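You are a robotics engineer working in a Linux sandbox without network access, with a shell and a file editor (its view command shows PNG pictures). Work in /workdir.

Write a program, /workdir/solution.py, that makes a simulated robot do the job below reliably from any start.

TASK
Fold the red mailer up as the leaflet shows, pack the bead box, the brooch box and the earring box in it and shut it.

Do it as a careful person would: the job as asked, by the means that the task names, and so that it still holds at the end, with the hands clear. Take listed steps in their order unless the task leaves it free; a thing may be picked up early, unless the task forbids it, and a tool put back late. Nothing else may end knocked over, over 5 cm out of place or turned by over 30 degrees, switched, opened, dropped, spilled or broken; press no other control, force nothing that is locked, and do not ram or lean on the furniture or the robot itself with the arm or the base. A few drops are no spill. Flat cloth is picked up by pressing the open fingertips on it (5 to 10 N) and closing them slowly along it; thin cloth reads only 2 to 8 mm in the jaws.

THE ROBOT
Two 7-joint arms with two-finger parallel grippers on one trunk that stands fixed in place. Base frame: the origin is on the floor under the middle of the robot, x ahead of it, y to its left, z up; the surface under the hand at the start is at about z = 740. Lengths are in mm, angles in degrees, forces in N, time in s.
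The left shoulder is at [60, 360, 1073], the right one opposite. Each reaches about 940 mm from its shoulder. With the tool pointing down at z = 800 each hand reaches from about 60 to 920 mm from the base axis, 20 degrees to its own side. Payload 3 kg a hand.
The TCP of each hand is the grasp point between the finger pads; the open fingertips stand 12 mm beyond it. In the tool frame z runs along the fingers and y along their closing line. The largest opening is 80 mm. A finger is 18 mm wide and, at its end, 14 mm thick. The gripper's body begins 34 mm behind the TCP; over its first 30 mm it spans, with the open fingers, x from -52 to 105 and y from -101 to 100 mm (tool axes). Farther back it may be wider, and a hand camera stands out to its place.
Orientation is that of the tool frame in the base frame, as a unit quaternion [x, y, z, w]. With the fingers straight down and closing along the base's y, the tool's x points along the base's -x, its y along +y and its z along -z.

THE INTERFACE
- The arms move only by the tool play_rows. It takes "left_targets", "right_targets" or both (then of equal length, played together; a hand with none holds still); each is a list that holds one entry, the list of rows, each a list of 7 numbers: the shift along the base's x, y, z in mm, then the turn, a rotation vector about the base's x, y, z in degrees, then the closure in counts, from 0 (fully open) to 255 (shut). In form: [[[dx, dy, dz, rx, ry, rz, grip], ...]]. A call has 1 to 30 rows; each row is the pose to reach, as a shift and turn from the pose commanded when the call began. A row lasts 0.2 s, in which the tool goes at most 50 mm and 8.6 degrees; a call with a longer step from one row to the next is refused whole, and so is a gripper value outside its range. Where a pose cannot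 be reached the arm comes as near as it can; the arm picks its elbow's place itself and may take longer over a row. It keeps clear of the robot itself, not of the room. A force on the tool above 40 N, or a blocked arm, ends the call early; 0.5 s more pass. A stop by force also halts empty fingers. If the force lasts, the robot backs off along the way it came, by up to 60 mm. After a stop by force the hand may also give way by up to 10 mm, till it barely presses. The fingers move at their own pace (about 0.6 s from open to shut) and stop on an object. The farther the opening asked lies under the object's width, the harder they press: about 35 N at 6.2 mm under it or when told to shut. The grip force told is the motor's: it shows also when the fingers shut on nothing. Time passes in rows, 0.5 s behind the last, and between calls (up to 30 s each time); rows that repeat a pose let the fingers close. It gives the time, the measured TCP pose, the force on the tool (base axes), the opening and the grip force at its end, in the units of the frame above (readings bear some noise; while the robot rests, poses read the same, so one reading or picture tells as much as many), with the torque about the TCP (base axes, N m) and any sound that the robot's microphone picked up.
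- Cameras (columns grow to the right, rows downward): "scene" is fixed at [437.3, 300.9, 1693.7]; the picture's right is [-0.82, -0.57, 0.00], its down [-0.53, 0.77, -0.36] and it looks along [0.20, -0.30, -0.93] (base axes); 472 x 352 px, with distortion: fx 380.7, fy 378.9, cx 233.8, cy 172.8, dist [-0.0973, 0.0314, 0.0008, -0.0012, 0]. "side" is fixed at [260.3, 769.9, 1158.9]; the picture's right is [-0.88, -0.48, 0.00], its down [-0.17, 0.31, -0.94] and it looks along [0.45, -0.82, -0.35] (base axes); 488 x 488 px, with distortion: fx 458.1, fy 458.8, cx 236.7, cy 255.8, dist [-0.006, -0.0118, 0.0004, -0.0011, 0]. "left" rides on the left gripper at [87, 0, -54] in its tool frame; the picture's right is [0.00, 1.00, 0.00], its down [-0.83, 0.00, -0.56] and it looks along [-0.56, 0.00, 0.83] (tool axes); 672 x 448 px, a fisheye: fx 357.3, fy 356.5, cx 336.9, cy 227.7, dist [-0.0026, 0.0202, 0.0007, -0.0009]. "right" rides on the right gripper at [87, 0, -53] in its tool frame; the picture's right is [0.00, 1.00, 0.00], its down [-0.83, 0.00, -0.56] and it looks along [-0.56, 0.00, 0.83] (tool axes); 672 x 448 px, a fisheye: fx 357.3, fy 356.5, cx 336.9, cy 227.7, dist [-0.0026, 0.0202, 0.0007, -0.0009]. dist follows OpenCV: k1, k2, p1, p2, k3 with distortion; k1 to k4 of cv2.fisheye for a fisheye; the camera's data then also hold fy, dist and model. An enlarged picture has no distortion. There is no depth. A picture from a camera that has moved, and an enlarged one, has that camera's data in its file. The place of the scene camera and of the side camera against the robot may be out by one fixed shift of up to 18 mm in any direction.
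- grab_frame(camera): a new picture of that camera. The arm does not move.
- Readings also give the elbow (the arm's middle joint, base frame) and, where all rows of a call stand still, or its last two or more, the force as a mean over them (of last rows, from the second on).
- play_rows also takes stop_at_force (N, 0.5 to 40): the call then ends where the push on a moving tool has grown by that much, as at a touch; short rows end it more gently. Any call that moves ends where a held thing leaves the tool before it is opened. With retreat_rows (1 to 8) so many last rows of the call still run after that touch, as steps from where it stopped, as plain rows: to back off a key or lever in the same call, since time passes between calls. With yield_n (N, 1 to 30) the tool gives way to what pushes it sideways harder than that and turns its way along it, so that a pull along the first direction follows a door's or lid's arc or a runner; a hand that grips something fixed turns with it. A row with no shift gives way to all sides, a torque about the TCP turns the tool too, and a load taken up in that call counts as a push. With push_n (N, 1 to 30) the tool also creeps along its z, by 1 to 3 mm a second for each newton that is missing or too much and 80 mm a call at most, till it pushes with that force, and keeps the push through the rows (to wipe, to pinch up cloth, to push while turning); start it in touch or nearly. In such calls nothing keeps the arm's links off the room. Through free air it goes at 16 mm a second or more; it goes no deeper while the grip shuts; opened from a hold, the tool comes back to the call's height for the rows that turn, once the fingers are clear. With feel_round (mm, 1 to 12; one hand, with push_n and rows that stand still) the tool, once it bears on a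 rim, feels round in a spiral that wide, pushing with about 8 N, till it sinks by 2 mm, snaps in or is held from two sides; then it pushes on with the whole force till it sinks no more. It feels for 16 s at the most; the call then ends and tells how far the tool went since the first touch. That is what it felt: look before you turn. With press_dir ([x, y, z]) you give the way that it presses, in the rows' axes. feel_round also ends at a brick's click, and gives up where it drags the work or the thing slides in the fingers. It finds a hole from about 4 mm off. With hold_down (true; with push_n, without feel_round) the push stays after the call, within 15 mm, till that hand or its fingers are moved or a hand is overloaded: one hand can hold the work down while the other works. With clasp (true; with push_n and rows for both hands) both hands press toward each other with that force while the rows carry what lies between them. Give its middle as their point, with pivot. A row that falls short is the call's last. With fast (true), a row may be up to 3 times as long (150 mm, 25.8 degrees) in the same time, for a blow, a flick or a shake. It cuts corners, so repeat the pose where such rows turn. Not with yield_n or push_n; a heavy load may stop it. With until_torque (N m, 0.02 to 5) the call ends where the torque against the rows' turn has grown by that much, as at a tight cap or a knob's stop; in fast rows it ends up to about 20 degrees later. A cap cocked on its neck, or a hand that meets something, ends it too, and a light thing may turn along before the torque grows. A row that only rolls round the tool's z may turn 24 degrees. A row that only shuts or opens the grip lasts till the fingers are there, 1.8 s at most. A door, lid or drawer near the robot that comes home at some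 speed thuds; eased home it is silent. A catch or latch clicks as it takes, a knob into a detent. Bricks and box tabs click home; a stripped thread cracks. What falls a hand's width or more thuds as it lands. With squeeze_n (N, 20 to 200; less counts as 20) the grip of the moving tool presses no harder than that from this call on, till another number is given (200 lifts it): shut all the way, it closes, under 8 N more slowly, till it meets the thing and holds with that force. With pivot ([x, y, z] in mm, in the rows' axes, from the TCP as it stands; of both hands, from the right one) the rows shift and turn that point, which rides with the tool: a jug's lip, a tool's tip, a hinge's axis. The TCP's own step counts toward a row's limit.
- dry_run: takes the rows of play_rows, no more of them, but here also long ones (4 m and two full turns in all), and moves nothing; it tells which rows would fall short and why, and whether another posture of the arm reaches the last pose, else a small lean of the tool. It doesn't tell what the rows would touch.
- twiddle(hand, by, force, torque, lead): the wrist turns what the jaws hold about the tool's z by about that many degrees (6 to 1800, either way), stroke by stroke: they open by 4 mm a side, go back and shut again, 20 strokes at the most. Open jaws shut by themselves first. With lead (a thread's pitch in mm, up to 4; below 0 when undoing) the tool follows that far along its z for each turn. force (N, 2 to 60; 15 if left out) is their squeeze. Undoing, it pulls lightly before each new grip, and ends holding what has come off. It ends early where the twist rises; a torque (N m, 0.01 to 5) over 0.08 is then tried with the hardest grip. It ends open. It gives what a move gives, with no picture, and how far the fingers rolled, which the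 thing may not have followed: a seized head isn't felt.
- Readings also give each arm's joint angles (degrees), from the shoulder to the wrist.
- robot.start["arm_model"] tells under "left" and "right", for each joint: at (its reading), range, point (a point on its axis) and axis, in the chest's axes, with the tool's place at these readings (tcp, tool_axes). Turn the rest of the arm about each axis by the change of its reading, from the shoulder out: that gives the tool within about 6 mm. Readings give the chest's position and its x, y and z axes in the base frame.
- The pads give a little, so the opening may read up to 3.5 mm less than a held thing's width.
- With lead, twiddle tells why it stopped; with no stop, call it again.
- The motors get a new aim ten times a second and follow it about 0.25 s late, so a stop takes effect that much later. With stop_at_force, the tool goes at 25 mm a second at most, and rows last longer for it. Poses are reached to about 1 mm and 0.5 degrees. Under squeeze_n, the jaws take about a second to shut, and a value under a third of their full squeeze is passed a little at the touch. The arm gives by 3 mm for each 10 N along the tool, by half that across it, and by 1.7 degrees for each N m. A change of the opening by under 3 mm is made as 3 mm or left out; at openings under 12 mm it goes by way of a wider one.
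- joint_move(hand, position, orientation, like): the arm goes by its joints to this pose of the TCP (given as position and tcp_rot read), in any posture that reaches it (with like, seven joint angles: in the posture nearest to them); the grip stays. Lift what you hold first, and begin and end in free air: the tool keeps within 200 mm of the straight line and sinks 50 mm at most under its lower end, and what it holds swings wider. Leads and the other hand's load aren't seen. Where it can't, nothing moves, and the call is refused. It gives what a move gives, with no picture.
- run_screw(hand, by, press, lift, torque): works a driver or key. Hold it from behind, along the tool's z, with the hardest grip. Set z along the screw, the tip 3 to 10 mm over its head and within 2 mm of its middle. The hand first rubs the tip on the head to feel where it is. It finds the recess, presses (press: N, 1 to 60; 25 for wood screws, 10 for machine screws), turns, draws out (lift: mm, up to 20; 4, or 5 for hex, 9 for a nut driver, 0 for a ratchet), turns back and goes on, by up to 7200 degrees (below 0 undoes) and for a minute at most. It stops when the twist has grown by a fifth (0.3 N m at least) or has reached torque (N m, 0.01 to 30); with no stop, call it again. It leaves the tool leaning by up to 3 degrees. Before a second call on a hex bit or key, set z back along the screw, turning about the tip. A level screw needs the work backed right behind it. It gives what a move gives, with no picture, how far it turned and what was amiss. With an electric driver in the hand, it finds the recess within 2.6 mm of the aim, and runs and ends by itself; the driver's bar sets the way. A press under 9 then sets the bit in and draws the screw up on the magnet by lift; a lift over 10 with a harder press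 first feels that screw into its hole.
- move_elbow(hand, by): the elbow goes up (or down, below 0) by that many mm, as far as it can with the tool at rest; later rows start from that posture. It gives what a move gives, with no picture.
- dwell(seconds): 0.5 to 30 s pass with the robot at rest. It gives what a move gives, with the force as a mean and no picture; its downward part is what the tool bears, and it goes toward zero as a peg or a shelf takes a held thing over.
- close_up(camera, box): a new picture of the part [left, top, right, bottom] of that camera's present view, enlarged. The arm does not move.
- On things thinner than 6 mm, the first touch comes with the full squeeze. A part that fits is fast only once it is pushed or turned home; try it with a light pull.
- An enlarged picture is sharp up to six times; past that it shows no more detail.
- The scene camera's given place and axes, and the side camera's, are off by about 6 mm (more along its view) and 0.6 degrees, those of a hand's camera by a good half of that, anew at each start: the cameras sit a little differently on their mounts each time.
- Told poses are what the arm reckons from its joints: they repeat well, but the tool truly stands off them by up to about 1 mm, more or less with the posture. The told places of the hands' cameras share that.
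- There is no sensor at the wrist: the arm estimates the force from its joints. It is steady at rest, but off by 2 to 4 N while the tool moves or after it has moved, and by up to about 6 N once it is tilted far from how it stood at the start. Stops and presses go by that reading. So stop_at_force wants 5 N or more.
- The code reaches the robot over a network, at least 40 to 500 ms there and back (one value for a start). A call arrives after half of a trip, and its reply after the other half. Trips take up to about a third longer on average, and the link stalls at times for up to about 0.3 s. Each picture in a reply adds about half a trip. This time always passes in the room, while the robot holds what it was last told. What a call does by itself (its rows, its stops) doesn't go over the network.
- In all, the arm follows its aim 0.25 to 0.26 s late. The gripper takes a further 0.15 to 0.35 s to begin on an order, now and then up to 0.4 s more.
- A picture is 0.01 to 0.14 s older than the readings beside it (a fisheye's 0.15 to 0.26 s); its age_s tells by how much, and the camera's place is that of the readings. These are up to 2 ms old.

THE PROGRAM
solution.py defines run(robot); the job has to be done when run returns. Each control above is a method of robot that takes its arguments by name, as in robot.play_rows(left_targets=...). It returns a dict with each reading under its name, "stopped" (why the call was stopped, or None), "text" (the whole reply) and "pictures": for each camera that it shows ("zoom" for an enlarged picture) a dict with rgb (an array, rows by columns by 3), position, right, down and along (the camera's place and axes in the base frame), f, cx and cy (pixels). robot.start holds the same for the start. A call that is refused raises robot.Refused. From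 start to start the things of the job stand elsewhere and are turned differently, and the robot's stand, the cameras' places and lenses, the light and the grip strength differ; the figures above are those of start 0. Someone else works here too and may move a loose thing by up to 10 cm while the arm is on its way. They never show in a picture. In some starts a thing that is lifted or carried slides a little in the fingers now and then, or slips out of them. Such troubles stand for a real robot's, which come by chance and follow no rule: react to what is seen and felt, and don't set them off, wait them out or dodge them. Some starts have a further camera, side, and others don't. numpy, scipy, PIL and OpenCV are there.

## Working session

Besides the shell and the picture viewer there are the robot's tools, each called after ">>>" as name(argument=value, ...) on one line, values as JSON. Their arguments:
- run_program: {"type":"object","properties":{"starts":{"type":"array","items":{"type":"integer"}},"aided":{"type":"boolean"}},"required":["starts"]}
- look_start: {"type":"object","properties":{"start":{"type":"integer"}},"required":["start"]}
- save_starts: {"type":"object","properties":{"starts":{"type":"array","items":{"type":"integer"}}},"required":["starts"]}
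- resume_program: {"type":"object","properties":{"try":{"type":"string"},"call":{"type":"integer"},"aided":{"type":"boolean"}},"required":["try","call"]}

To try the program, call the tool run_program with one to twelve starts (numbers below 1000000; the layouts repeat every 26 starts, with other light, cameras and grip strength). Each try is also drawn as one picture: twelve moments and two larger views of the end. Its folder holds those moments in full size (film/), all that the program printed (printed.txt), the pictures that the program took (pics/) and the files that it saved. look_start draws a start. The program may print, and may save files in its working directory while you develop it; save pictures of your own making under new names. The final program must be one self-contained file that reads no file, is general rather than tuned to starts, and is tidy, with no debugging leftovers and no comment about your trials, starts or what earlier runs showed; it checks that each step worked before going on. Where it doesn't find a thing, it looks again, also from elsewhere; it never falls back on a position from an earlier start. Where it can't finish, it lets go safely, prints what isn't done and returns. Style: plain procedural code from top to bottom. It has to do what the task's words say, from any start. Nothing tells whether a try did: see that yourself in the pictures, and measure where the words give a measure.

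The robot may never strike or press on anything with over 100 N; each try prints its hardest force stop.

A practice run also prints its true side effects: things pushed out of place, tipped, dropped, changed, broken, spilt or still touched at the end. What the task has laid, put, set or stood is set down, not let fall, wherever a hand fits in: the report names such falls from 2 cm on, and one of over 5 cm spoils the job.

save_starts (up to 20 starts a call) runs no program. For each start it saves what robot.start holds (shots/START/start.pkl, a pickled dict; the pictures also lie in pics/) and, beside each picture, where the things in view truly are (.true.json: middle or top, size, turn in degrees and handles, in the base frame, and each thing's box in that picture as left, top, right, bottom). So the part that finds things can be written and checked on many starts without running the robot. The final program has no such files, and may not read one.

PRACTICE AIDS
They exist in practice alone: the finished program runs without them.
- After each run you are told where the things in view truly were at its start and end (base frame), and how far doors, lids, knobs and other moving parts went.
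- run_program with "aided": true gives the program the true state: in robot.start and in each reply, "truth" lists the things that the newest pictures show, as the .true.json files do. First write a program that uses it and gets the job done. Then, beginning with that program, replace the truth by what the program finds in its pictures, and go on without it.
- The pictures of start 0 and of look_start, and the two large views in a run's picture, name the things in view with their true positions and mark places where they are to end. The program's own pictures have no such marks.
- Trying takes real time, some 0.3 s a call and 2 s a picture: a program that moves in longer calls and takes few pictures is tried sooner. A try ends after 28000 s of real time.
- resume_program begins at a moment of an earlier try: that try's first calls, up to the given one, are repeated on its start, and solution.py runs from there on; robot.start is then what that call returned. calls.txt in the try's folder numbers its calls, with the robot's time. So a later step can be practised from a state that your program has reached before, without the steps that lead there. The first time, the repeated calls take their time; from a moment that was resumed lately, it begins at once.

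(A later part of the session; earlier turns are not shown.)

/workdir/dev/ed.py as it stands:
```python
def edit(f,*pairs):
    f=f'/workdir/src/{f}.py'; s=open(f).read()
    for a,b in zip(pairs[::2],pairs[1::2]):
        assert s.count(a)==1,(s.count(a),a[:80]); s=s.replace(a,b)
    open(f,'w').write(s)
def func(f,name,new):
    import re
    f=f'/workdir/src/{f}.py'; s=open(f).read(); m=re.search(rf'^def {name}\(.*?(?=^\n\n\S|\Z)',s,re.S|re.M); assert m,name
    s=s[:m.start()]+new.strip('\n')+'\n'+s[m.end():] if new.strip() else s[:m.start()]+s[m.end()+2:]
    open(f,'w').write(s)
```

```bash
cd /workdir; sed -n 335,436p src/p4.py; cat dev/w0.py; cat dev/w2.py
```

```text
        return tips(vec(side * u, -14, h), *from_top(side * 45), width, -side * U, 14)

    top, inner = f'{NAME[side]} wall top', f'{NAME[side]} inner wall'
    if known[top] < 20:
        poses = [pushing(200, 70, 0), pushing(165, 75, 0), pushing(130, 92, 10), pushing(105, 100, 30),
                 pushing(86, 102, 50), pushing(66, 96, 55)]
    else:
        poses = [straddle(side, h, 60, u, 45) for u, h in ((170, 36), (134, 40), (115, 46))]
    travel(side, poses[0])
    for pose in poses[1:] + [straddle(side, 50, 52, 94, 45), straddle(side, 46, 50, lean=35),
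                             straddle(side, 46, 46, lean=18), straddle(side, 46, 44), straddle(side, 27, 40)]:
        move(side, pose, step=10, swing=5)
    known.update({top: 47, inner: 54})


def astride(side, *places):
    """Take the hand that straddles the side wall to these heights and openings, one after the other."""
    for h, width in places:
        move(side, *[straddle(side, h, width, min(85.6 + width / 2, 92) if width < 15 else 90.6)] * 2,
             step=3, firm=True)


def squeeze_wall(side):
    """Squeeze the inner wall up to the outer one, so that its tab slides along the floor to the slot."""
    astride(side, (27, 26), (27, 15), (27, 7))
    for _ in range(3):
        if opening(side) > 10.5:
            astride(side, (27, 24), (27, 7))
    astride(side, (27, 13), (21.5, 13), (21.5, 7))


def hold_back_upright(side):
    """Pinch the lid's flat wing and hold the back wall upright by it, so that the far ear lies low."""
    def grip(u, v, h=120, width=60):
        return tips(vec(side * u, v, h), *from_side(side, 6), width)

    move(side, tips(vec(side * 190, -HALF_DEPTH, 130), *from_side(side, 50), 60), grip(185, 60), grip(140, 60))
    move(side, grip(104, 60), step=15)
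    jaws(side, 0)
    require(1.2 < opening(side) < 6, 'the wing is not in the jaws')
    move(side, grip(104, HALF_DEPTH, width=0), step=4)


def seat_tab(side):
    """Press the tab into its slot with the palm on the wall's top. Tells whether it clicked home."""
    for deep in (11, 9.5, 8.5, 8.5):
        astride(side, (21.5, 13), (deep, 13))
        if sounds:
            return True
        astride(side, (21.5, 13), (21.5, 7), (deep, 7))
    return bool(sounds)


def build_side_wall(side):
    """While the other hand holds the front wall upright, roll this side's flap into a double wall."""
    wall, top, inner = (f'{NAME[side]} {part}' for part in ('wall', 'wall top', 'inner wall'))
    if known[wall] > 82 and known[inner] > 82:
        return
    look(side)
    park(side)
    pinch_front(-side, min(90, known['front'] + 14))
    move(-side, front_grip(-side, 90), step=8, swing=5, loaded=True)
    known['front'] = 90
    if known[wall] < 30:
        raise_flap(side)
        look(side, wall)
        require(known[wall] > 30, f'the {NAME[side]} flap did not come up')
    if known['back'] < 82:
        nudge_back_wall(side)
    sounds.clear()
    roll_flap(side)
    squeeze_wall(side)
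    if side == RIGHT:
        let_go(LEFT, 36)
        hold_back_upright(LEFT)
    clicked = seat_tab(side)
    move(side, tips(vec(side * 85, -14, 25), *from_top(), 30), tips(vec(side * 85, -14, 76), *from_top()),
         tips(vec(side * 180, -14, 100), *from_top(side * 25)))
    if clicked:
        known.update({wall: 90, top: 85, inner: 95, 'back': 88})
        known.update({f'{NAME[side]} front ear': 89, f'{NAME[side]} back ear': 89})
    park(side)
    let_go(-side, 36)
    park(-side)
    look(side, wall)
    require(clicked and known[wall] > 82, f'the {NAME[side]} wall did not lock')


# ---------------------------------------------------------------- packing

def heading_to(point):
    return np.degrees(np.arctan2(point[1] - 360, point[0] - 60))


def search_box(name):
    """Look for a box where it was last seen, and then over the table. Tells whether it was found."""
    places = [(box_frame(boxes.pop(name))[0], 260)] if name in boxes else []
    places += [(vec(x, y, known['z']), 400) for x, y in ((640, 170), (760, 90), (520, 260), (520, 40), (680, 320))]
    for target, distance in places:
        boxes.update(find_boxes(photograph(LEFT, eye_pose(LEFT, target, heading_to(target) / 2, distance, 25))))
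        if name in boxes:
            return True


# ================================================================ dev wrapper
import pickle, zlib, base64, sys, time
def log(*a):
    with open('log.txt','a') as f: print(*a,file=f)
def tname(n): return {'front':'front wall','back':'back wall','tuck':'tuck flap'}.get(n,re.sub(r'(left|right) wall$',r'\1 outer wall',n).replace(' wing',' lid wing'))
AB={'front':'F','back':'B','lid':'lid','tuck':'tuck'}
for _s,_S in(('left','L'),('right','R')):
    for _n,_k in(('front ear','fe'),('back ear','be'),('wall','o'),('wall top','t'),('inner wall','i'),('wing','w')): AB[_s+' '+_n]=_S+_k
LIMIT=(700,1080)
DEV={'calls':0,'T':{},'n':0,'cams':{}}
class Proxy:
    def __init__(s,r): s.r=r; s.start=r.start; s.Refused=r.Refused
    def __getattr__(s,name):
        def call(**k):
            DEV['calls']+=1
            if not DEV.get('over') and (DEV['calls']>LIMIT[0] or latest.get('clock',0)>LIMIT[1]): DEV['over']=1; log('GUARD'); raise StopIteration
            try: r=getattr(s.r,name)(**k)
            except s.r.Refused as e: log('  REFUSED',name,str(e)[:200]); raise
            if 'truth' in r: DEV['T']={t['name'].replace('red mailer ',''):t for t in r['truth']}
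            extra=[l for l in r['text'].split('\n') if not l.startswith(('clock','left_','right_','chest','left joints','right joints','stops so far'))]
            if name=='play_rows' and extra and 'as much as was asked' not in extra[0]:
                f=sys._getframe(2); log(f"  ! c{DEV['calls']} t{r['clock']:.0f} {f.f_code.co_name}<{f.f_back.f_code.co_name}",' '.join(extra)[:200])
            return r
        return call
def true_state():
    T=DEV['T']; m=T.get('red mailer'); s={n:T[tname(n)]['now'] for n in CREASES if tname(n) in T}
    if m is None: return s
    src=[[0,0]]; dst=[m['centre'][:2]]
    for n,p in(('front wall',(0,-51.5)),('back wall',(0,51.5)),('left outer wall',(-88.3,0)),('right outer wall',(88.3,0))):
        if n in T: src.append(p); dst.append(T[n]['pivot'][:2])
    src=np.array(src,float); dst=np.array(dst,float); a=src-src.mean(0); b=dst-dst.mean(0); yaw=m['yaw']
    if len(src)>=4: yaw+=np.clip(wrapped(np.degrees(np.arctan2((a[:,0]*b[:,1]-a[:,1]*b[:,0]).sum(),(a*b).sum()))-yaw),-0.5,0.5)
    c=dst.mean(0)-turn(H,yaw)[:2,:2]@src.mean(0); return dict(s,x=c[0],y=c[1],yaw=yaw)
def describe(s):
    o=''
    if 'x' in s: d=in_mailer(vec(s['x'],s['y'],0)); o=f"M{d[0]:.1f},{d[1]:.1f},{wrapped(s['yaw']-known['yaw']):.1f} "
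    return o+' '.join(f"{AB[n]}={s[n]:.0f}" for n in CREASES if abs(s.get(n,0))>3.5)
def snap():
    if 'truth' not in robot.start: return {}
    if not DEV['cams']: DEV['cams']=robot.grab_frame(camera='scene')['pictures']['scene']
    c=DEV['cams']; d=in_room(vec(0,20,40))-c['position']; z=d@c['along']; x,y=c['cx']+c['f']*(d@c['right'])/z,c['cy']+c['f']*(d@c['down'])/z; r=c['f']*200/z; h,w=c['rgb'].shape[:2]
    robot.close_up(camera='scene',box=[int(max(0,x-r)),int(max(0,y-r)),int(min(w,x+r)),int(min(h,y+r))]); return true_state()
def st(tag): log(f"  {tag} c{DEV['calls']} t{latest['clock']:.0f}",describe(snap()))
def keep(tag,view,truth,**more):
    DEV['n']+=1; pic={k:view[k] for k in('rgb','position','right','down','along','f','fy','cx','cy','dist')}
    pickle.dump(dict(pic=pic,side=view['side'],truth=truth,T=DEV['T'],known={k:v for k,v in known.items() if not k.startswith('to ')},aim=dict(aim),**more),open(f"v{DEV['calls']:04d}_{tag}.pkl",'wb'))
def checkpoint(i):
    k=dict(known)
    k.update({n:np.int16(np.clip(m,-999,999)) for n,m in k.items() if n.startswith('to ')})
    open(f"ck{i:02d}_{DEV['calls']}.txt",'w').write(base64.b64encode(zlib.compress(pickle.dumps((i,DEV['calls'],k,dict(aim),dict(boxes))))).decode())
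_achieve,_begin,_run,_find_boxes,_area_inside,_find_blank=achieve,begin,run,find_boxes,area_inside,find_blank
def begin(r):
    _begin(r) if not RESUME else None
    if RESUME:
        global robot
        robot=r; latest.update(r.start,**{'busy hand':LEFT}); DEV['from'],DEV['calls'],k,a,b=pickle.loads(zlib.decompress(base64.b64decode(RESUME)))
        k.update({n:np.float32(m) for n,m in k.items() if n.startswith('to ')})
        known.update(k); aim.update(a); boxes.update(b)
        if 'left_position' not in latest or 'right_position' not in latest: wait(0.5)
def achieve(step,*arguments):
    i=DEV['step']=DEV.get('step',-1)+1
    if i<DEV.get('from',0): return True
    if i>=UNTIL: raise StopIteration
    checkpoint(i); log(f"{i} {step.__name__} {arguments} c{DEV['calls']} t{latest.get('clock',0):.0f}")
    def logged(*a):
        try: step(*a)
        except Trouble as t:
            log('  TROUBLE',t); st('trouble'); DEV['tr',i]=DEV.get(('tr',i),0)+1
            if DEV['tr',i]>=(1 if i==1 and known['to cloth'][under_blank()].min()<25 else 3): log('GUARD'); raise StopIteration
            raise
    return _achieve(logged,*arguments)
def find_boxes(view):
    b=_find_boxes(view); T=DEV['T']; keep('boxes',view,{})
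    log('  boxes',' '.join(f"{n[:2]}:q{x['quality']:.2f}"+(f",{x['x']-T[n]['centre'][0]:.1f},{x['y']-T[n]['centre'][1]:.1f},{wrapped(x['yaw']-T[n]['yaw'],90):.0f}" if n in T else '') for n,x in b.items())); return b
def area_inside():
    a=_area_inside(); T=DEV['T']; log('  area',a,' '.join(f"{n[:2]}:{np.round(in_mailer(vec(*T[n]['centre'])),1).tolist()}y{wrapped(T[n]['yaw']-known['yaw'],180):.0f}" for n in BOX_SIZE if n in T),describe(true_state())); return a
def find_blank():
    _find_blank(); st('blank'); log('  z',round(known['z'],1),'at',np.round([known['x'],known['y'],known['yaw']]),'work',known['workplace'],'mounts',np.round([known[k] for s in NAME for k in mount_keys(s)],1).tolist())
def watched(f):
    def g(*a,**k):
        r=f(*a,**k); st(f.__name__); return r
    return g
for _n in WATCH: globals()[_n]=watched(globals()[_n])
def run(r):
    try: _run(Proxy(r))
    except StopIteration: checkpoint(DEV['step'])
    except Exception:
        import traceback; log(traceback.format_exc())
    st('end'); log('cpu',round(time.process_time()))
# live vision, logged against the truth
RESCUE=True
_read_mailer,_recover=read_mailer,recover
def read_mailer(views,creases):
    t=true_state(); T=DEV['T']; t={**snap(),**t}; DEV['T']={**DEV['T'],**T}
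    for v in views: keep('look' if len(views)==1 else 'two'+NAME[v['side']],v,t,creases=creases)
    s,share=_read_mailer(views,creases)
    log(f"  look {''.join(NAME[v['side']][0] for v in views)} {','.join(AB[n] for n in creases[:4])} c{DEV['calls']} t{latest['clock']:.0f}",describe(t or s))
    e=(vec(s['x']-t['x'],s['y']-t['y'],0))@turn(H,s['yaw']) if 'x' in t else None
    log(f"       saw {share:.2f}",f"err {e[0]:.1f},{e[1]:.1f},{wrapped(s['yaw']-t['yaw']):.1f}" if e is not None else '',' '.join(f"{AB[n]}={s[n]:.0f}/{t[n]:.0f}" for n in CREASES if n in t and abs(s[n]-t[n])>3.5))
    if e is not None and RESCUE and (np.linalg.norm(e)>5 or abs(wrapped(s['yaw']-t['yaw']))>2.5 or share<0.6 or any(abs(s[n]-t[n])>(9 if 'ear' not in n else 20) for n in set(creases)|{'back','front','lid'} if n in t)):
        log('  VISION WRONG'); return {**s,**t},0.9
    return s,share
def recover():
    log('  recover')
    try: _recover()
    except Trouble as t: log('  TROUBLE in recover',t); raise
def reading(side): return f"{np.round(in_mailer(measured(side)[0]+12*measured(side)[1][:,2]),1).tolist()} F{np.round(force(side)).astype(int).tolist()} w{opening(side):.1f} g{latest[NAME[side]+'_grasp_force']:.0f}"
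_press_down,_pin_cloth,_carry,_seat=press_down,pin_cloth,carry_to_workplace,seat_tab
def press_down(side,pose,give,load,unloaded):
    c=DEV['calls']
    try: _press_down(side,pose,give,load,unloaded)
    finally: log(f"  press {NAME[side]} load {load} unl {unloaded:.0f} n{DEV['calls']-c}",reading(side))
def carry_to_workplace(side):
    log('  route',choose_route()[[7,-1]].round().tolist(),'spot',spot_on_cloth()); _carry(side); log('  carried',reading(side),reading(-side))
def seat_tab(side):
    c=DEV['calls']; global move; m=move
    def logged(side,*a,**k):
        r=m(side,*a,**k); log('    seat',reading(side),'CLICK' if sounds else '',describe({k:v for k,v in true_state().items() if k in('back','front') or k.startswith(NAME[side])}) if sounds else ''); return r
    move=logged
    try: return _seat(side)
    finally: move=m; st('seat')
```

```bash
cd /workdir/dev; cat sim.py | head -150; grep -n "lead_tuck_in" -A22 e20.py | head -60
```

```text
"""rough stand-in for the robot and the mailer, for trying paths"""
import numpy as np, mujoco, cv2, pickle, copy
from scipy.spatial.transform import Rotation as Rot
from scipy.spatial import ConvexHull
import kin
A=np.array; T=2.7
def mir(P): return [(-u,v) for u,v in P]
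def rect(u0,u1,v0,v1): return [(u0,v0),(u1,v0),(u1,v1),(u0,v1)]
PAN=[('base',None,None,None,rect(-87,87,-50.3,50.3),0),
 ('front wall','base',(0,-51.5),(-1,0),rect(-84,84,-114.5,-52.8),170),
 ('back wall','base',(0,51.5),(1,0),rect(-84,84,52.8,113.3),170),
 ('lid','back wall',(0,114.6),(1,0),rect(-77,77,115.9,213),154),
 ('tuck flap','lid',(0,214),(1,0),[(-73.5,215.3),(73.5,215.3),(73.5,252),(69,264),(57,271),(-57,271),(-69,264),(-73.5,252)],147)]
ear=[(86.3,54.8),(128,54.8),(132.5,59),(132.5,97.7),(106.5,111.2),(86.3,112.7)]
wing=[(78.3,118),(92,122),(106,130),(118,143),(127,160),(131,175),(132,190),(78.3,210)]
for s,n in((1,'right'),(-1,'left')):
    f=(lambda P:P) if s>0 else mir; ax=(0,-s)
    PAN+=[(n+' front ear','front wall',(85*s,-83),ax,f([(u,-v) for u,v in ear]),58),(n+' back ear','back wall',(85*s,83),ax,f(ear),58),
      (n+' outer wall','base',(88.3*s,0),ax,f(rect(89.6,150.5,-53,53)),106),(n+' wall top',n+' outer wall',(151.3*s,0),ax,f(rect(152,157.5,-49,49)),100),
      (n+' inner wall',n+' wall top',(158.2*s,0),ax,f([(159,-49),(219.3,-46),(219.3,46),(159,49)]),98),(n+' lid wing','lid',(77*s,164),ax,f(wing),92)]
def box(x0,x1,y0,y1,z0,z1): return [(x,y,z) for x in(x0,x1) for y in(y0,y1) for z in(z0,z1)]
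def cyl(r,z0,z1): return [(r*np.cos(a),r*np.sin(a),z) for a in np.arange(12)*np.pi/6 for z in(z0,z1)]
HAND={'body':box(-22,22,-101,101,-34,-40)+box(-31,31,-100,100,-45,-100),'blk':box(-52,-28,-19,19,-43,-85),
 'cam':[(87+a*0.83+b*0.56,y,-54+a*0.56-b*0.83) for a in(-14,14) for b in(0,26) for y in(-15,15)],
 'rod':box(30,36,-4,4,-100,-108)+box(88,94,-4,4,-66,-74),'wrist':cyl(50,-100,-290)}
FING=[(x,y,z) for x,z in((-9,9.5),(9,9.5),(-6.5,12),(6.5,12)) for y in(0,14)]+box(-9,9,0,1,-6,-5)+box(-10.5,10.5,8,25,-25,-40)
from scipy.spatial import cKDTree
CLOUD=[];CN=[]
for n,P in HAND.items():
    P=A(P,float); hl=ConvexHull(P); rg=np.random.default_rng(0)
    for t in hl.simplices:
        ar=np.linalg.norm(np.cross(P[t[1]]-P[t[0]],P[t[2]]-P[t[0]]))/2
        Q=np.vstack([P[t[:1]],rg.dirichlet([1,1,1],int(ar/150)+1)@P[t]]); CLOUD+=list(Q); CN+=[n]*len(Q)
CLOUD=A(CLOUD)
def vs(P): return ' '.join(f'{c/1000:.5f}' for p in P for c in p)
class Refused(Exception): pass
class Robot:
    Refused=Refused
    def __init__(s,c=(575,-190),yaw=-95,mu=1.0,k=0.22,setf=0.55,peak=0.55,ik=False,boxes=()):
        s.k=k; s.setf=setf; s.peak=peak; s.ik=ik; s.shots=[]; s.worst={}
        assets=''; s.mesh={}
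        def mesh(n,P,extra=''):
            nonlocal assets; assets+=f'<mesh name="{n}" vertex="{vs(P)}"/>'; s.mesh[n]=A(P,float); return f'<geom name="{n}" type="mesh" mesh="{n}" {extra}/>'
        def body(p):
            n,par,piv,ax,P,L=p; area=ConvexHull(P).volume
            x=f'<body name="{n}"'+(f' pos="{c[0]/1000} {c[1]/1000} {(740+T/2)/1000}" euler="0 0 {yaw}"><freejoint/>' if par is None else
              f'><joint name="{n}" pos="{piv[0]/1000} {piv[1]/1000} 0" axis="{ax[0]} {ax[1]} 0" stiffness="{k*5.73*L/170}" damping="{0.006*L/170}" frictionloss="{0.008*L/170}" armature="2e-5" range="-60 178"/>')
            x+=mesh(n,[(u,v,z) for u,v in P for z in(-T/2,T/2)],f'mass="{area*0.5e-6}"')
            return x+''.join(body(q) for q in PAN if q[1]==n)+'</body>'
        w=body(PAN[0])
        for h in('left','right'):
            ct=f'contype="2" conaffinity="1" friction="{mu}"'
            w+=f'<body name="{h}0" gravcomp="1"><inertial pos="0 0 0" mass="0.5" diaginertia=".003 .003 .003"/>'+''.join(f'<joint name="{h}{i}" type="slide" axis="{a}" stiffness="6700" damping="130"/>' for i,a in enumerate(('1 0 0','0 1 0','0 0 1')))
            w+=f'<joint name="{h}b" type="ball" stiffness="34" damping="0.7"/><body name="{h}" gravcomp="1"><inertial pos="0 0 0" mass="0.5" diaginertia=".003 .003 .003"/><joint name="{h}z" type="slide" axis="0 0 1" stiffness="6700" damping="130"/>'
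            w+=''.join(mesh(h+' '+n,P,ct) for n,P in HAND.items())
            for sg in(1,-1): w+=f'<body name="{h}f{sg}" gravcomp="1"><joint name="{h}f{sg}" type="slide" axis="0 {sg} 0" damping="60" armature="0.2"/>'+mesh(f'{h} finger{sg}',[(x,y*sg,z) for x,y,z in FING],ct+' mass="0.05"')+''.join(f'<geom name="{h} pad{sg}{x}{z}" type="sphere" size="0.002" pos="{x/1000} {sg*0.0017} {z/1000}" mass="0.001" {ct}/>' for x in(-7,7) for z in(-4,10))+'</body>'
            w+='</body></body>'
        for i,(p,a,sz) in enumerate(boxes):
            w+=f'<body name="box{i}" pos="{p[0]/1000} {p[1]/1000} 0.748" euler="0 0 {a}"><freejoint/>'+mesh(f'box{i}',box(-sz[0]/2,sz[0]/2,-sz[1]/2,sz[1]/2,-8,8),'mass="0.025"')+'</body>'
        act=''.join(f'<position joint="{h}f1" kp="22000" forcerange="-70 70"/>' for h in('left','right'))
        eq=''.join(f'<joint joint1="{h}f1" joint2="{h}f-1" solref="0.002 1"/>' for h in('left','right'))
        xml=f'''<mujoco><option timestep="0.001" integrator="implicitfast" cone="elliptic" impratio="30"><flag multiccd="enable"/></option>
        <default><geom friction="{min(mu,0.6)}" solref="0.003 1" solimp="0.97 0.995 0.001"/></default><asset>{assets}</asset>
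        <worldbody><geom name="table" type="plane" size="2 2 .1" pos="0 0 0.74"/>{w}</worldbody><equality>{eq}</equality><actuator>{act}</actuator></mujoco>'''
        s.m=m=mujoco.MjModel.from_xml_string(xml); s.d=mujoco.MjData(m)
        s.hq=A([m.joint(p[0]).qposadr[0] for p in PAN[1:]]); s.names=[p[0] for p in PAN[1:]]; s.top=np.zeros(len(s.hq)); s.rest=s.top*0; s.locked={}; s.hj=A([m.joint(p[0]).id for p in PAN[1:]]); s.My=A([p[5] for p in PAN[1:]])*k/170
        s.cmd={'left':(A([533.9,313.6,991.7]),Rot.from_quat([0,1,0,0])),'right':(A([555.,-180.8,995.8]),Rot.from_quat([0,1,0,0]))}
        s.w={'left':80.,'right':80.}; s.wt=dict(s.w); s.q={h:A(kin.AM[h]['at'],float) for h in s.w}
        for h in s.cmd:
            s.aim(h,*s.cmd[h]); a=m.joint(h+'0').qposadr[0]; s.d.qpos[a:a+7]=m.qpos_spring[a:a+7]; s.d.qpos[a+8:a+10]=0.04
        s.d.ctrl[:]=0.04; s.notes=[]; s.run(0.2); s.start=s.reply()
    def aim(s,h,p,R):
        a=s.m.joint(h+'0').qposadr[0]; q=R.as_quat(); s.m.qpos_spring[a:a+3]=p/1000; s.m.qpos_spring[a+3:a+7]=q[[3,0,1,2]]
    def law(s):
        t=np.degrees(s.top); t2=np.maximum(t,17); now=np.degrees(s.d.qpos[s.hq])
        s.rest=np.maximum(s.rest,0.5*np.maximum(0,t-7)); s.rest+=np.maximum(0,0.6*(now-4)-s.rest)*(t>14)*0.005/3.5
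        s.m.qpos_spring[s.hq]=np.radians(s.rest)
        s.m.jnt_stiffness[s.hj]=s.My*(1+s.peak*np.exp(-(t2-17)/30))/np.radians(t2-s.setf*(t2-7))
    def force(s,h):
        a=s.m.joint(h+'0').qposadr[0]; v=s.m.joint(h+'0').dofadr[0]
        return 6700*(s.d.qpos[a:a+3]-s.m.qpos_spring[a:a+3])+130*s.d.qvel[v:v+3]
    def run(s,t,f=None):
        n=int(round(t/0.005)); m,d=s.m,s.d
        for i in range(n):
            if f: f((i+1)/n)
            for j,h in enumerate(('left','right')):
                s.w[h]+=np.clip(s.wt[h]-s.w[h],-0.65,0.65); d.ctrl[j]=s.w[h]/2000
            mujoco.mj_step(m,d,5)
            s.top=np.maximum(s.top,d.qpos[s.hq]); s.law()
            for side in('left','right'):
                ii=[s.names.index(side+n) for n in(' outer wall',' wall top',' inner wall')]; a=np.degrees(d.qpos[s.hq[ii]])
                if not getattr(s,'nolock',0) and side not in s.locked and a[0]>84 and a.sum()>265: s.locked[side]=ii; s.notes.append('click '+side)
                if side in s.locked:
                    m.qpos_spring[s.hq[ii]]=np.pi/2
                    for k in ii: m.jnt_stiffness[m.joint(s.names[k]).id]=3
        for i in range(d.ncon):
            c=d.contact[i]; a,b=m.geom(c.geom1).name,m.geom(c.geom2).name
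            if any(k in a+b for k in(' body',' blk',' cam',' rod',' wrist')):
                F=np.zeros(6); mujoco.mj_contactForce(m,d,i,F); k=a+'/'+b
                if F[0]>0.05: s.worst[k]=max(s.worst.get(k,0),round(F[0],1))
    def gap(s):
        Q=[CLOUD@s.d.body(h).xmat.reshape(3,3).T+s.d.body(h).xpos*1000 for h in('left','right')]
        d,j=cKDTree(Q[0]).query(Q[1],distance_upper_bound=40); i=d.argmin()
        return (d[i]/1000,CN[j[i]],CN[i]) if np.isfinite(d[i]) else (1,)
    def reply(s,stopped=None):
        m,d=s.m,s.d; r={'clock':round(d.time,1),'stopped':stopped,'pictures':{}}
        for h in s.cmd:
            b=d.body(h); r[h+'_position']=b.xpos*1000; r[h+'_tcp_rot']=b.xquat[[1,2,3,0]].copy(); r[h+'_ft_force']=s.force(h)
            r[h+'_grip_width']=float(d.joint(h+'f1').qpos[0]+d.joint(h+'f-1').qpos[0])*1000
        b=d.body('base'); R=b.xmat.reshape(3,3)
        r['truth']=[{'name':'red mailer','centre':b.xpos*1000,'yaw':np.degrees(np.arctan2(R[1,0],R[0,0])),'tilt':int(round(np.degrees(np.arccos(min(1,R[2,2])))))}]
        r['truth']+=[{'name':'red mailer '+n,'now':np.degrees(d.qpos[q]),'pivot':d.joint(n).xanchor*1000} for n,q in zip(s.names,s.hq)]
        if s.worst: s.notes.append('hit '+str({k:float(v) for k,v in s.worst.items()})); s.worst={}
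        r['text']='\n'.join(s.notes+([stopped] if stopped else [])) or 'clock'; s.notes=[]
        return r
    def play_rows(s,left_targets=None,right_targets=None,**kw):
        rows={h:A(v[0]) for h,v in(('left',left_targets),('right',right_targets)) if v}; c0=dict(s.cmd); stop=None; bad={}; near=(1,)
        for i in range(len(next(iter(rows.values())))):
            old=dict(s.cmd); dr={}
            for h,v in rows.items():
                if 'push_n' in kw: z=A(kw.get('press_dir',old[h][1].as_matrix()[:,2]),float); c0[h]=(c0[h][0]+z*np.clip(0.15*(kw['push_n']+s.force(h)@z),-3,3),c0[h][1])
                s.cmd[h]=(c0[h][0]+v[i,:3],Rot.from_rotvec(v[i,3:6],degrees=True)*c0[h][1]); s.wt[h]=80*(1-v[i,6]/255)
                dr[h]=(s.cmd[h][1]*old[h][1].inv()).as_rotvec()
                if np.linalg.norm(s.cmd[h][0]-old[h][0])>50.01 or np.linalg.norm(dr[h])>np.radians(24.1): raise Refused('long row')
                if s.ik:
                    s.q[h],e,er,pts=kin.ik(h,s.cmd[h][0],s.cmd[h][1].as_matrix(),s.q[h],10)
                    if e>3 or er>2 or pts[5][2]<800: bad[h]=(round(e),round(er),np.round(s.q[h]).astype(int).tolist(),int(pts[5][2]))
            qs={h:(Rot.from_rotvec(np.outer(np.arange(1,41)/40,dr[h]))*old[h][1]).as_quat()[:,[3,0,1,2]] for h in rows}
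            ad={h:s.m.joint(h+'0').qposadr[0] for h in rows}
            def f(t):
                for h in rows:
                    a=ad[h]; s.m.qpos_spring[a:a+3]=(old[h][0]+t*(s.cmd[h][0]-old[h][0]))/1000; s.m.qpos_spring[a+3:a+7]=qs[h][int(round(t*40))-1]
            s.run(0.2,f); near=min(near,s.gap()) if i%2==0 else near
            for h in s.cmd:
                if np.linalg.norm(s.force(h))>45: stop=f'force {h} row {i} {np.round(s.force(h))}'
            if stop:
                for h in s.cmd: s.cmd[h]=(s.d.body(h).xpos*1000,s.cmd[h][1]); s.aim(h,*s.cmd[h])
                break
        if bad: s.notes.append(f'IK {bad}')
        if near[0]<0.03: s.notes.append(f'hands near {near[0]*1000:.0f} {near[1:]}')
        s.run(0.5); return s.reply(stop)
    def dwell(s,seconds): s.run(seconds); return s.reply()
    def preset(s,d):
        for n,a in d.items():
            i=s.names.index(n); s.top[i]=np.radians(a); s.rest[i]=0.6*(a-4); s.law(); s.d.qpos[s.hq[i]]=s.m.qpos_spring[s.hq[i]]
        s.run(0.3); s.start=s.reply()
    def state(s): return copy.deepcopy((s.d.qpos,s.m.qpos_spring,s.m.jnt_stiffness,s.top,s.rest,s.locked,s.cmd,s.w,s.wt,s.q))
    def restore(s,x):
        s.d.qpos[:],s.m.qpos_spring[:],s.m.jnt_stiffness[:],s.top,s.rest,s.locked,s.cmd,s.w,s.wt,s.q=copy.deepcopy(x); s.d.qvel[:]=0; s.run(0.1); s.start=s.reply()
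    def shot(s,tag,views=((-50,28),),focus=(0,20,60),k=0.85,n=360):
```

```bash
cd /workdir; grep -n "def lead_tuck_in" -A26 solution.py; grep -n "shut_mailer" -A30 runs/033_start81/log.txt runs/033_start88/log.txt runs/033_start102/log.txt | cut -c1-250 | head -120
```

```text
1433:def lead_tuck_in():
1434-    """Span the tuck and the lid with the jaws, and lead the tuck in behind the front wall."""
1435-    hinge, slant = vec(0, HALF_DEPTH, HINGE), known['back'] + known['lid'] - 90
1436-
1437-    def leading(lid, tuck, r, tilt, gap):
1438-        lid, tilt = max(lid, slant), min(30, tilt + max(0, slant - lid))
1439-        point = on_tuck(lid, tuck, r, CARD / 2)
1440-        width = (CARD / 2 + gap - (point - hinge) @ (V * cos(lid) + H * sin(lid))) / cos(lid - tilt)
1441-        return span(point, tilt, min(width, 76))
1442-
1443-    def easing(lid, r, low, width):
1444-        point = hinge + r * (H * cos(lid) - V * sin(lid)) + CARD / 2 * (V * cos(lid) + H * sin(lid))
1445-        tilt = np.degrees(np.arcsin((point[2] - low) / width))
1446-        return span(point - width * (V * cos(tilt) + H * sin(tilt)), tilt, width)
1447-
1448-    travel(RIGHT, leading(0, 21, 62, 0, 42), high=240)
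1449-    for place in ((0, 34, 40, 0, 41), (0, 64, 37, 0, 30), (0, 90, 36, 0, 27), (0, 107, 36.5, 0, 27),
1450-                  (5, 112, 35, 0, 12), (15, 115, 35, 4, 2), (30, 115, 35, 10, 0), (45, 115, 35, 16, 0),
1451-                  (55, 114, 35, 20, 0), (63, 112, 35, 20, 0)):
1452-        move(RIGHT, leading(*place), step=7)
1453-    for place in ((67, 53, 72, 60), (75, 55, 70, 62), (83, 58, 68, 62)):
1454-        move(RIGHT, easing(*place), step=5)
1455-    lift_off(LEFT, vec(-80, 0, 2))
1456-
1457-
1458-def press_lid_home():
1459-    move(RIGHT, span(vec(0, -66, 67), 0, 62), span(vec(0, -66, 65), 0, 62), step=3)
runs/033_start81/log.txt:142:9 shut_mailer () c360 t751
runs/033_start81/log.txt-143-  look l  c363 t754 M0.1,-1.1,-0.1 Lfe=89 Lt=92 Rfe=89 Rbe=89 Ro=90 Rt=91 Ri=89
runs/033_start81/log.txt-144-       saw 0.91 err 0.0,0.4,0.0 Lt=85/92 Rt=85/91 Ri=95/89
runs/033_start81/log.txt-145-  look l  c370 t769 M-0.1,-0.3,0.2 F=90 B=89 Lfe=89 Li=88 Rfe=89 Rbe=89 Ro=90 Rt=91 Ri=89
runs/033_start81/log.txt-146-       saw 0.86 err 0.6,0.7,0.1 Li=95/88 Rt=85/91 Ri=95/89
runs/033_start81/log.txt-147-  crease_tuck c378 t794 M-0.9,-0.1,-0.6 F=90 B=90 tuck=44 Rfe=89 Rbe=89 Ro=90 Rt=90 Ri=89
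runs/033_start81/log.txt-148-  fold_wing c385 t819 M-0.9,-0.3,-0.1 F=90 B=90 Lbe=89 Lt=91 Lw=95 Rfe=89 Rbe=89 Ro=90 Rt=90 Ri=90
runs/033_start81/log.txt-149-  look l tuck,Lw c389 t826 M-0.6,-0.3,0.1 F=90 B=90 Lfe=89 Li=88 Rfe=89 Rbe=89 Ro=90 Rt=90 Ri=90
runs/033_start81/log.txt-150-       saw 0.86 err 1.2,0.7,-0.2 Li=95/88 Rt=85/90 Ri=95/90
runs/033_start81/log.txt-151-  press left load 24 unl -2 n3 [-80.7, 1.1, 74.2] F[-2, -6, 18] w56.1 g0
runs/033_start81/log.txt-152-  look r lid c401 t852 M-1.3,-0.6,0.0 F=90 B=90 tuck=44 Lfe=90 Lbe=90 Lo=90 Lt=94 Li=85 Lw=95 Rt=90
runs/033_start81/log.txt-153-       saw 0.80 err -1.0,0.4,-0.2 Lt=85/94 Li=95/85 Lw=100/95 Rt=85/90
runs/033_start81/log.txt-154-  fold_wing c407 t882 M1.0,-0.1,0.3 F=90 B=90 Lfe=90 Lbe=90 Lo=90 Lt=94 Li=85 Lw=95 Rt=89 Rw=98
runs/033_start81/log.txt-155-  look r Rw c412 t890 M1.0,-0.1,0.3 F=90 B=90 tuck=44 Lfe=90 Lbe=90 Lo=90 Lt=95 Li=85 Lw=95 Rw=98
runs/033_start81/log.txt-156-       saw 0.77 err -0.4,0.2,-0.2 Lt=85/95 Li=95/85 Lw=105/95 Rw=94/98
runs/033_start81/log.txt-157-  lead_tuck_in c428 t918 M0.5,-0.2,-0.1 F=89 lid=81 tuck=97 Lfe=89 Lo=90 Lt=95 Li=84 Lw=95 Rfe=89 Rt=88 Rw=97
runs/033_start81/log.txt-158-  press_lid_home c433 t926 M0.5,-0.2,-0.1 F=89 lid=89 tuck=91 Lfe=89 Lbe=90 Lo=90 Lt=95 Li=84 Lw=95 Rt=88 Rw=97
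runs/033_start81/log.txt-159-  look r lid c438 t936 M0.5,-0.2,-0.1 Lfe=89 Lbe=90 Lo=90 Lt=95 Li=84 Lw=95 Rfe=89 Ro=90 Rt=88 Rw=97
runs/033_start81/log.txt-160-       saw 0.85 err -0.8,0.8,0.1 Lt=85/95 Li=95/84 Lw=105/95 Rw=94/97
runs/033_start81/log.txt-161-  end c439 t940 M0.8,-0.8,-0.1 Lfe=89 Lo=90 Lt=95 Li=84 Lw=95 Rfe=89 Rbe=90 Ro=90 Rt=88 Ri=91 Rw=97
runs/033_start81/log.txt-162-cpu 43
--
runs/033_start88/log.txt:131:9 shut_mailer () c363 t745
runs/033_start88/log.txt-132-  look l  c366 t749 M1.5,-1.1,0.2 Lfe=89 Lo=90 Lt=92 Rfe=89 Rbe=89 Ro=90 Rt=92 Ri=87
runs/033_start88/log.txt-133-       saw 0.91 err 1.2,0.9,-0.0 Lt=85/92 Rt=85/92 Ri=95/87
runs/033_start88/log.txt-134-  look l  c373 t763 M-0.4,0.7,0.2 F=90 B=90 Lfe=89 Li=88 Rfe=89 Rbe=89 Ro=90 Rt=92 Ri=87
runs/033_start88/log.txt-135-       saw 0.85 err 1.4,1.0,0.2 Li=95/88 Rt=85/92 Ri=95/87
runs/033_start88/log.txt-136-  crease_tuck c381 t787 M-1.9,-0.9,-0.5 F=90 B=90 tuck=44 Rfe=89 Rbe=89 Ro=90 Rt=92 Ri=87
runs/033_start88/log.txt-137-  fold_wing c388 t811 M-1.8,-1.1,-0.4 F=90 B=90 Lbe=89 Lo=90 Lt=91 Lw=98 Rfe=89 Rbe=89 Ro=90 Rt=91 Ri=88
runs/033_start88/log.txt-138-  look l tuck,Lw c392 t818 M-1.9,-1.2,-0.4 F=90 B=90 Lfe=89 Li=88 Rfe=89 Rbe=89 Ro=90 Rt=91 Ri=88
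runs/033_start88/log.txt-139-       saw 0.81 err 1.9,1.0,0.2 Li=95/88 Rt=85/91 Ri=95/88
runs/033_start88/log.txt-140-  press left load 24 unl 2 n3 [-80.5, -0.3, 74.2] F[-3, -4, 24] w56.8 g0
runs/033_start88/log.txt-141-  look r lid c404 t842 M-1.6,-0.6,0.1 F=90 B=90 tuck=44 Lfe=90 Lbe=90 Lo=90 Lt=94 Li=85 Lw=98 Rt=91
runs/033_start88/log.txt-142-       saw 0.87 err -0.7,-0.3,-0.1 Lt=85/94 Li=95/85 Rt=85/91
runs/033_start88/log.txt-143-  fold_wing c410 t870 M-2.7,6.2,4.0 F=90 B=90 Lfe=90 Lbe=90 Lo=90 Lt=95 Li=85 Lw=130 Rt=91 Rw=46
runs/033_start88/log.txt-144-  look r Rw c415 t878 M-2.7,6.2,4.0 F=90 B=90 tuck=43 Lfe=90 Lbe=90 Lo=90 Lt=95 Li=85 Lw=127 Rt=91
runs/033_start88/log.txt-145-       saw 0.86 err -0.9,-0.0,0.0 Lt=85/95 Li=95/85 Lw=98/127 Rt=85/91
runs/033_start88/log.txt-146-  TROUBLE the right wing does not stay in
runs/033_start88/log.txt-147-  trouble c415 t878 M0.9,0.0,-0.0 F=90 B=90 tuck=43 Lfe=90 Lbe=90 Lo=90 Lt=95 Li=85 Lw=127 Rt=91
runs/033_start88/log.txt-148-  recover
runs/033_start88/log.txt-149-  look lr F,B,lid,tuck c428 t904 M4.9,1.1,-2.2 Rt=91 Rw=46
runs/033_start88/log.txt-150-       saw 0.91 err -0.2,0.5,0.3 Rt=85/91
runs/033_start88/log.txt-151-  press left load 24 unl -1 n2 [-80.8, -0.4, 74.5] F[0, -3, 20] w56.0 g0
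runs/033_start88/log.txt-152-  look r lid c435 t920 M-0.0,-0.1,-0.3 F=90 B=90 tuck=43 Lfe=90 Lbe=90 Lo=90 Lt=94 Li=85 Lw=98 Rt=91
runs/033_start88/log.txt-153-       saw 0.87 err -1.1,0.1,0.3 B=86/90 lid=6/0 Lt=85/94 Li=95/85 Rt=85/91
runs/033_start88/log.txt-154-  fold_wing c441 t949 M0.7,2.5,1.5 F=90 B=90 Lfe=90 Lbe=90 Lo=90 Lt=95 Li=84 Lw=98 Rt=90 Rw=95
runs/033_start88/log.txt-155-  look r Rw c445 t956 M0.7,2.5,1.5 F=90 B=90 tuck=43 Lfe=90 Lbe=90 Lo=90 Lt=95 Li=84 Lw=98 Rw=95
runs/033_start88/log.txt-156-       saw 0.88 err -1.0,0.0,0.0 Lt=85/95 Li=95/84
runs/033_start88/log.txt-157-  ! c453 t971 lead_tuck_in<g stopped in row 4 (right hand): the held thing left the tool; the commanded pose is now the measured one
runs/033_start88/log.txt-158-  lead_tuck_in c462 t982 M0.9,1.5,-0.7 F=89 lid=82 tuck=66 Lfe=89 Lo=90 Lt=95 Li=85 Lw=98 Rfe=89 Rt=89 Rw=94
runs/033_start88/log.txt-159-  press_lid_home c467 t991 M0.6,1.8,-0.7 F=91 lid=52 tuck=54 Lfe=90 Lbe=90 Lo=90 Lt=94 Li=85 Lw=98 Rt=89 Rw=94
runs/033_start88/log.txt-160-  look r lid c472 t1001 M0.9,2.0,-0.7 lid=52 tuck=54 Lfe=90 Lbe=90 Lo=90 Lt=94 Li=85 Lw=98 Rt=89 Rw=94
runs/033_start88/log.txt-161-       saw 0.82 err -1.1,-0.3,-0.1 tuck=84/54 Lt=85/94 Li=95/85 Rt=85/89
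--
runs/033_start102/log.txt:200:9 shut_mailer () c454 t886
runs/033_start102/log.txt-201-  look l  c457 t889 M0.3,-0.6,0.3 Lfe=89 Lt=92 Rfe=89 Rbe=89 Ro=90 Rt=91 Ri=88
runs/033_start102/log.txt-202-       saw 0.92 err 0.4,0.5,-0.2 Lt=85/92 Rt=85/91 Ri=95/88
runs/033_start102/log.txt-203-  look l  c464 t902 M0.3,0.3,0.2 F=90 B=89 Lfe=89 Li=88 Rfe=89 Rbe=89 Ro=90 Rt=91 Ri=88
runs/033_start102/log.txt-204-       saw 0.86 err 0.2,0.4,0.0 Li=95/88 Rt=85/91 Ri=95/88
runs/033_start102/log.txt-205-  crease_tuck c472 t927 M-0.7,-0.2,-0.1 F=90 B=89 tuck=44 Rfe=89 Rbe=89 Ro=90 Rt=91 Ri=88
runs/033_start102/log.txt-206-  fold_wing c479 t951 M-0.7,-0.2,-0.1 F=90 B=90 Lbe=89 Lt=91 Lw=98 Rfe=89 Rbe=89 Ro=90 Rt=91 Ri=88
runs/033_start102/log.txt-207-  look l tuck,Lw c483 t957 M-0.7,-0.2,-0.1 F=90 B=90 Lfe=89 Li=88 Rfe=89 Rbe=89 Ro=90 Rt=91 Ri=88
runs/033_start102/log.txt-208-       saw 0.86 err 1.3,0.4,-0.3 Li=95/88 Rt=85/91 Ri=95/88
runs/033_start102/log.txt-209-  press left load 24 unl 1 n3 [-80.3, 0.3, 73.8] F[-4, -1, 22] w56.2 g0
runs/033_start102/log.txt-210-  look r lid c495 t981 M-0.6,-0.3,0.1 F=90 B=90 tuck=43 Lfe=90 Lbe=90 Lo=90 Lt=94 Li=85 Lw=98 Rt=91
runs/033_start102/log.txt-211-       saw 0.77 err -0.5,0.7,-0.0 Lt=85/94 Li=95/85 Rt=85/91
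runs/033_start102/log.txt-212-  fold_wing c501 t1009 M0.7,0.0,0.5 F=90 B=90 Lfe=90 Lbe=90 Lo=90 Lt=94 Li=85 Lw=97 Rt=90 Rw=98
runs/033_start102/log.txt-213-  look r Rw c506 t1017 M0.7,0.2,0.2 F=90 B=90 tuck=43 Lfe=90 Lbe=90 Lo=90 Lt=94 Li=85 Lw=97 Rw=98
runs/033_start102/log.txt-214-       saw 0.76 err -0.7,0.8,0.2 Lt=85/94 Li=95/85
runs/033_start102/log.txt-215-  ! c514 t1031 lead_tuck_in<g stopped in row 4 (right hand): the held thing left the tool; the commanded pose is now the measured one
runs/033_start102/log.txt-216-  lead_tuck_in c523 t1041 M1.4,2.7,-1.0 F=89 lid=81 tuck=66 Lfe=89 Lo=90 Lt=95 Li=85 Lw=97 Rfe=89 Rt=89 Rw=98
runs/033_start102/log.txt-217-  press_lid_home c528 t1049 M1.7,2.2,-2.0 F=91 lid=52 tuck=54 Lfe=90 Lbe=90 Lo=90 Lt=95 Li=85 Lw=97 Rt=89 Rw=98
runs/033_start102/log.txt-218-  look r lid c533 t1058 M1.7,2.2,-2.0 tuck=54 Lfe=90 Lbe=90 Lo=90 Lt=95 Li=85 Lw=97 Rfe=90 Rt=89 Rw=98
runs/033_start102/log.txt-219-       saw 0.76 err -0.6,0.6,0.6 tuck=76/54 Lt=85/95 Li=95/85 Rt=85/89
runs/033_start102/log.txt-220-  TROUBLE the lid does not stay shut
runs/033_start102/log.txt-221-  trouble c534 t1063 M0.5,-0.3,-0.6 Lfe=90 Lo=90 Lt=95 Li=85 Lw=97 Rfe=90 Rbe=90 Ro=90 Rt=89 Ri=90 Rw=98
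runs/033_start102/log.txt-222-  recover
runs/033_start102/log.txt-223-GUARD
runs/033_start102/log.txt-224-  end c547 t1081 M0.2,-0.0,-0.6 Rt=89 Rw=98
runs/033_start102/log.txt-225-cpu 45
```

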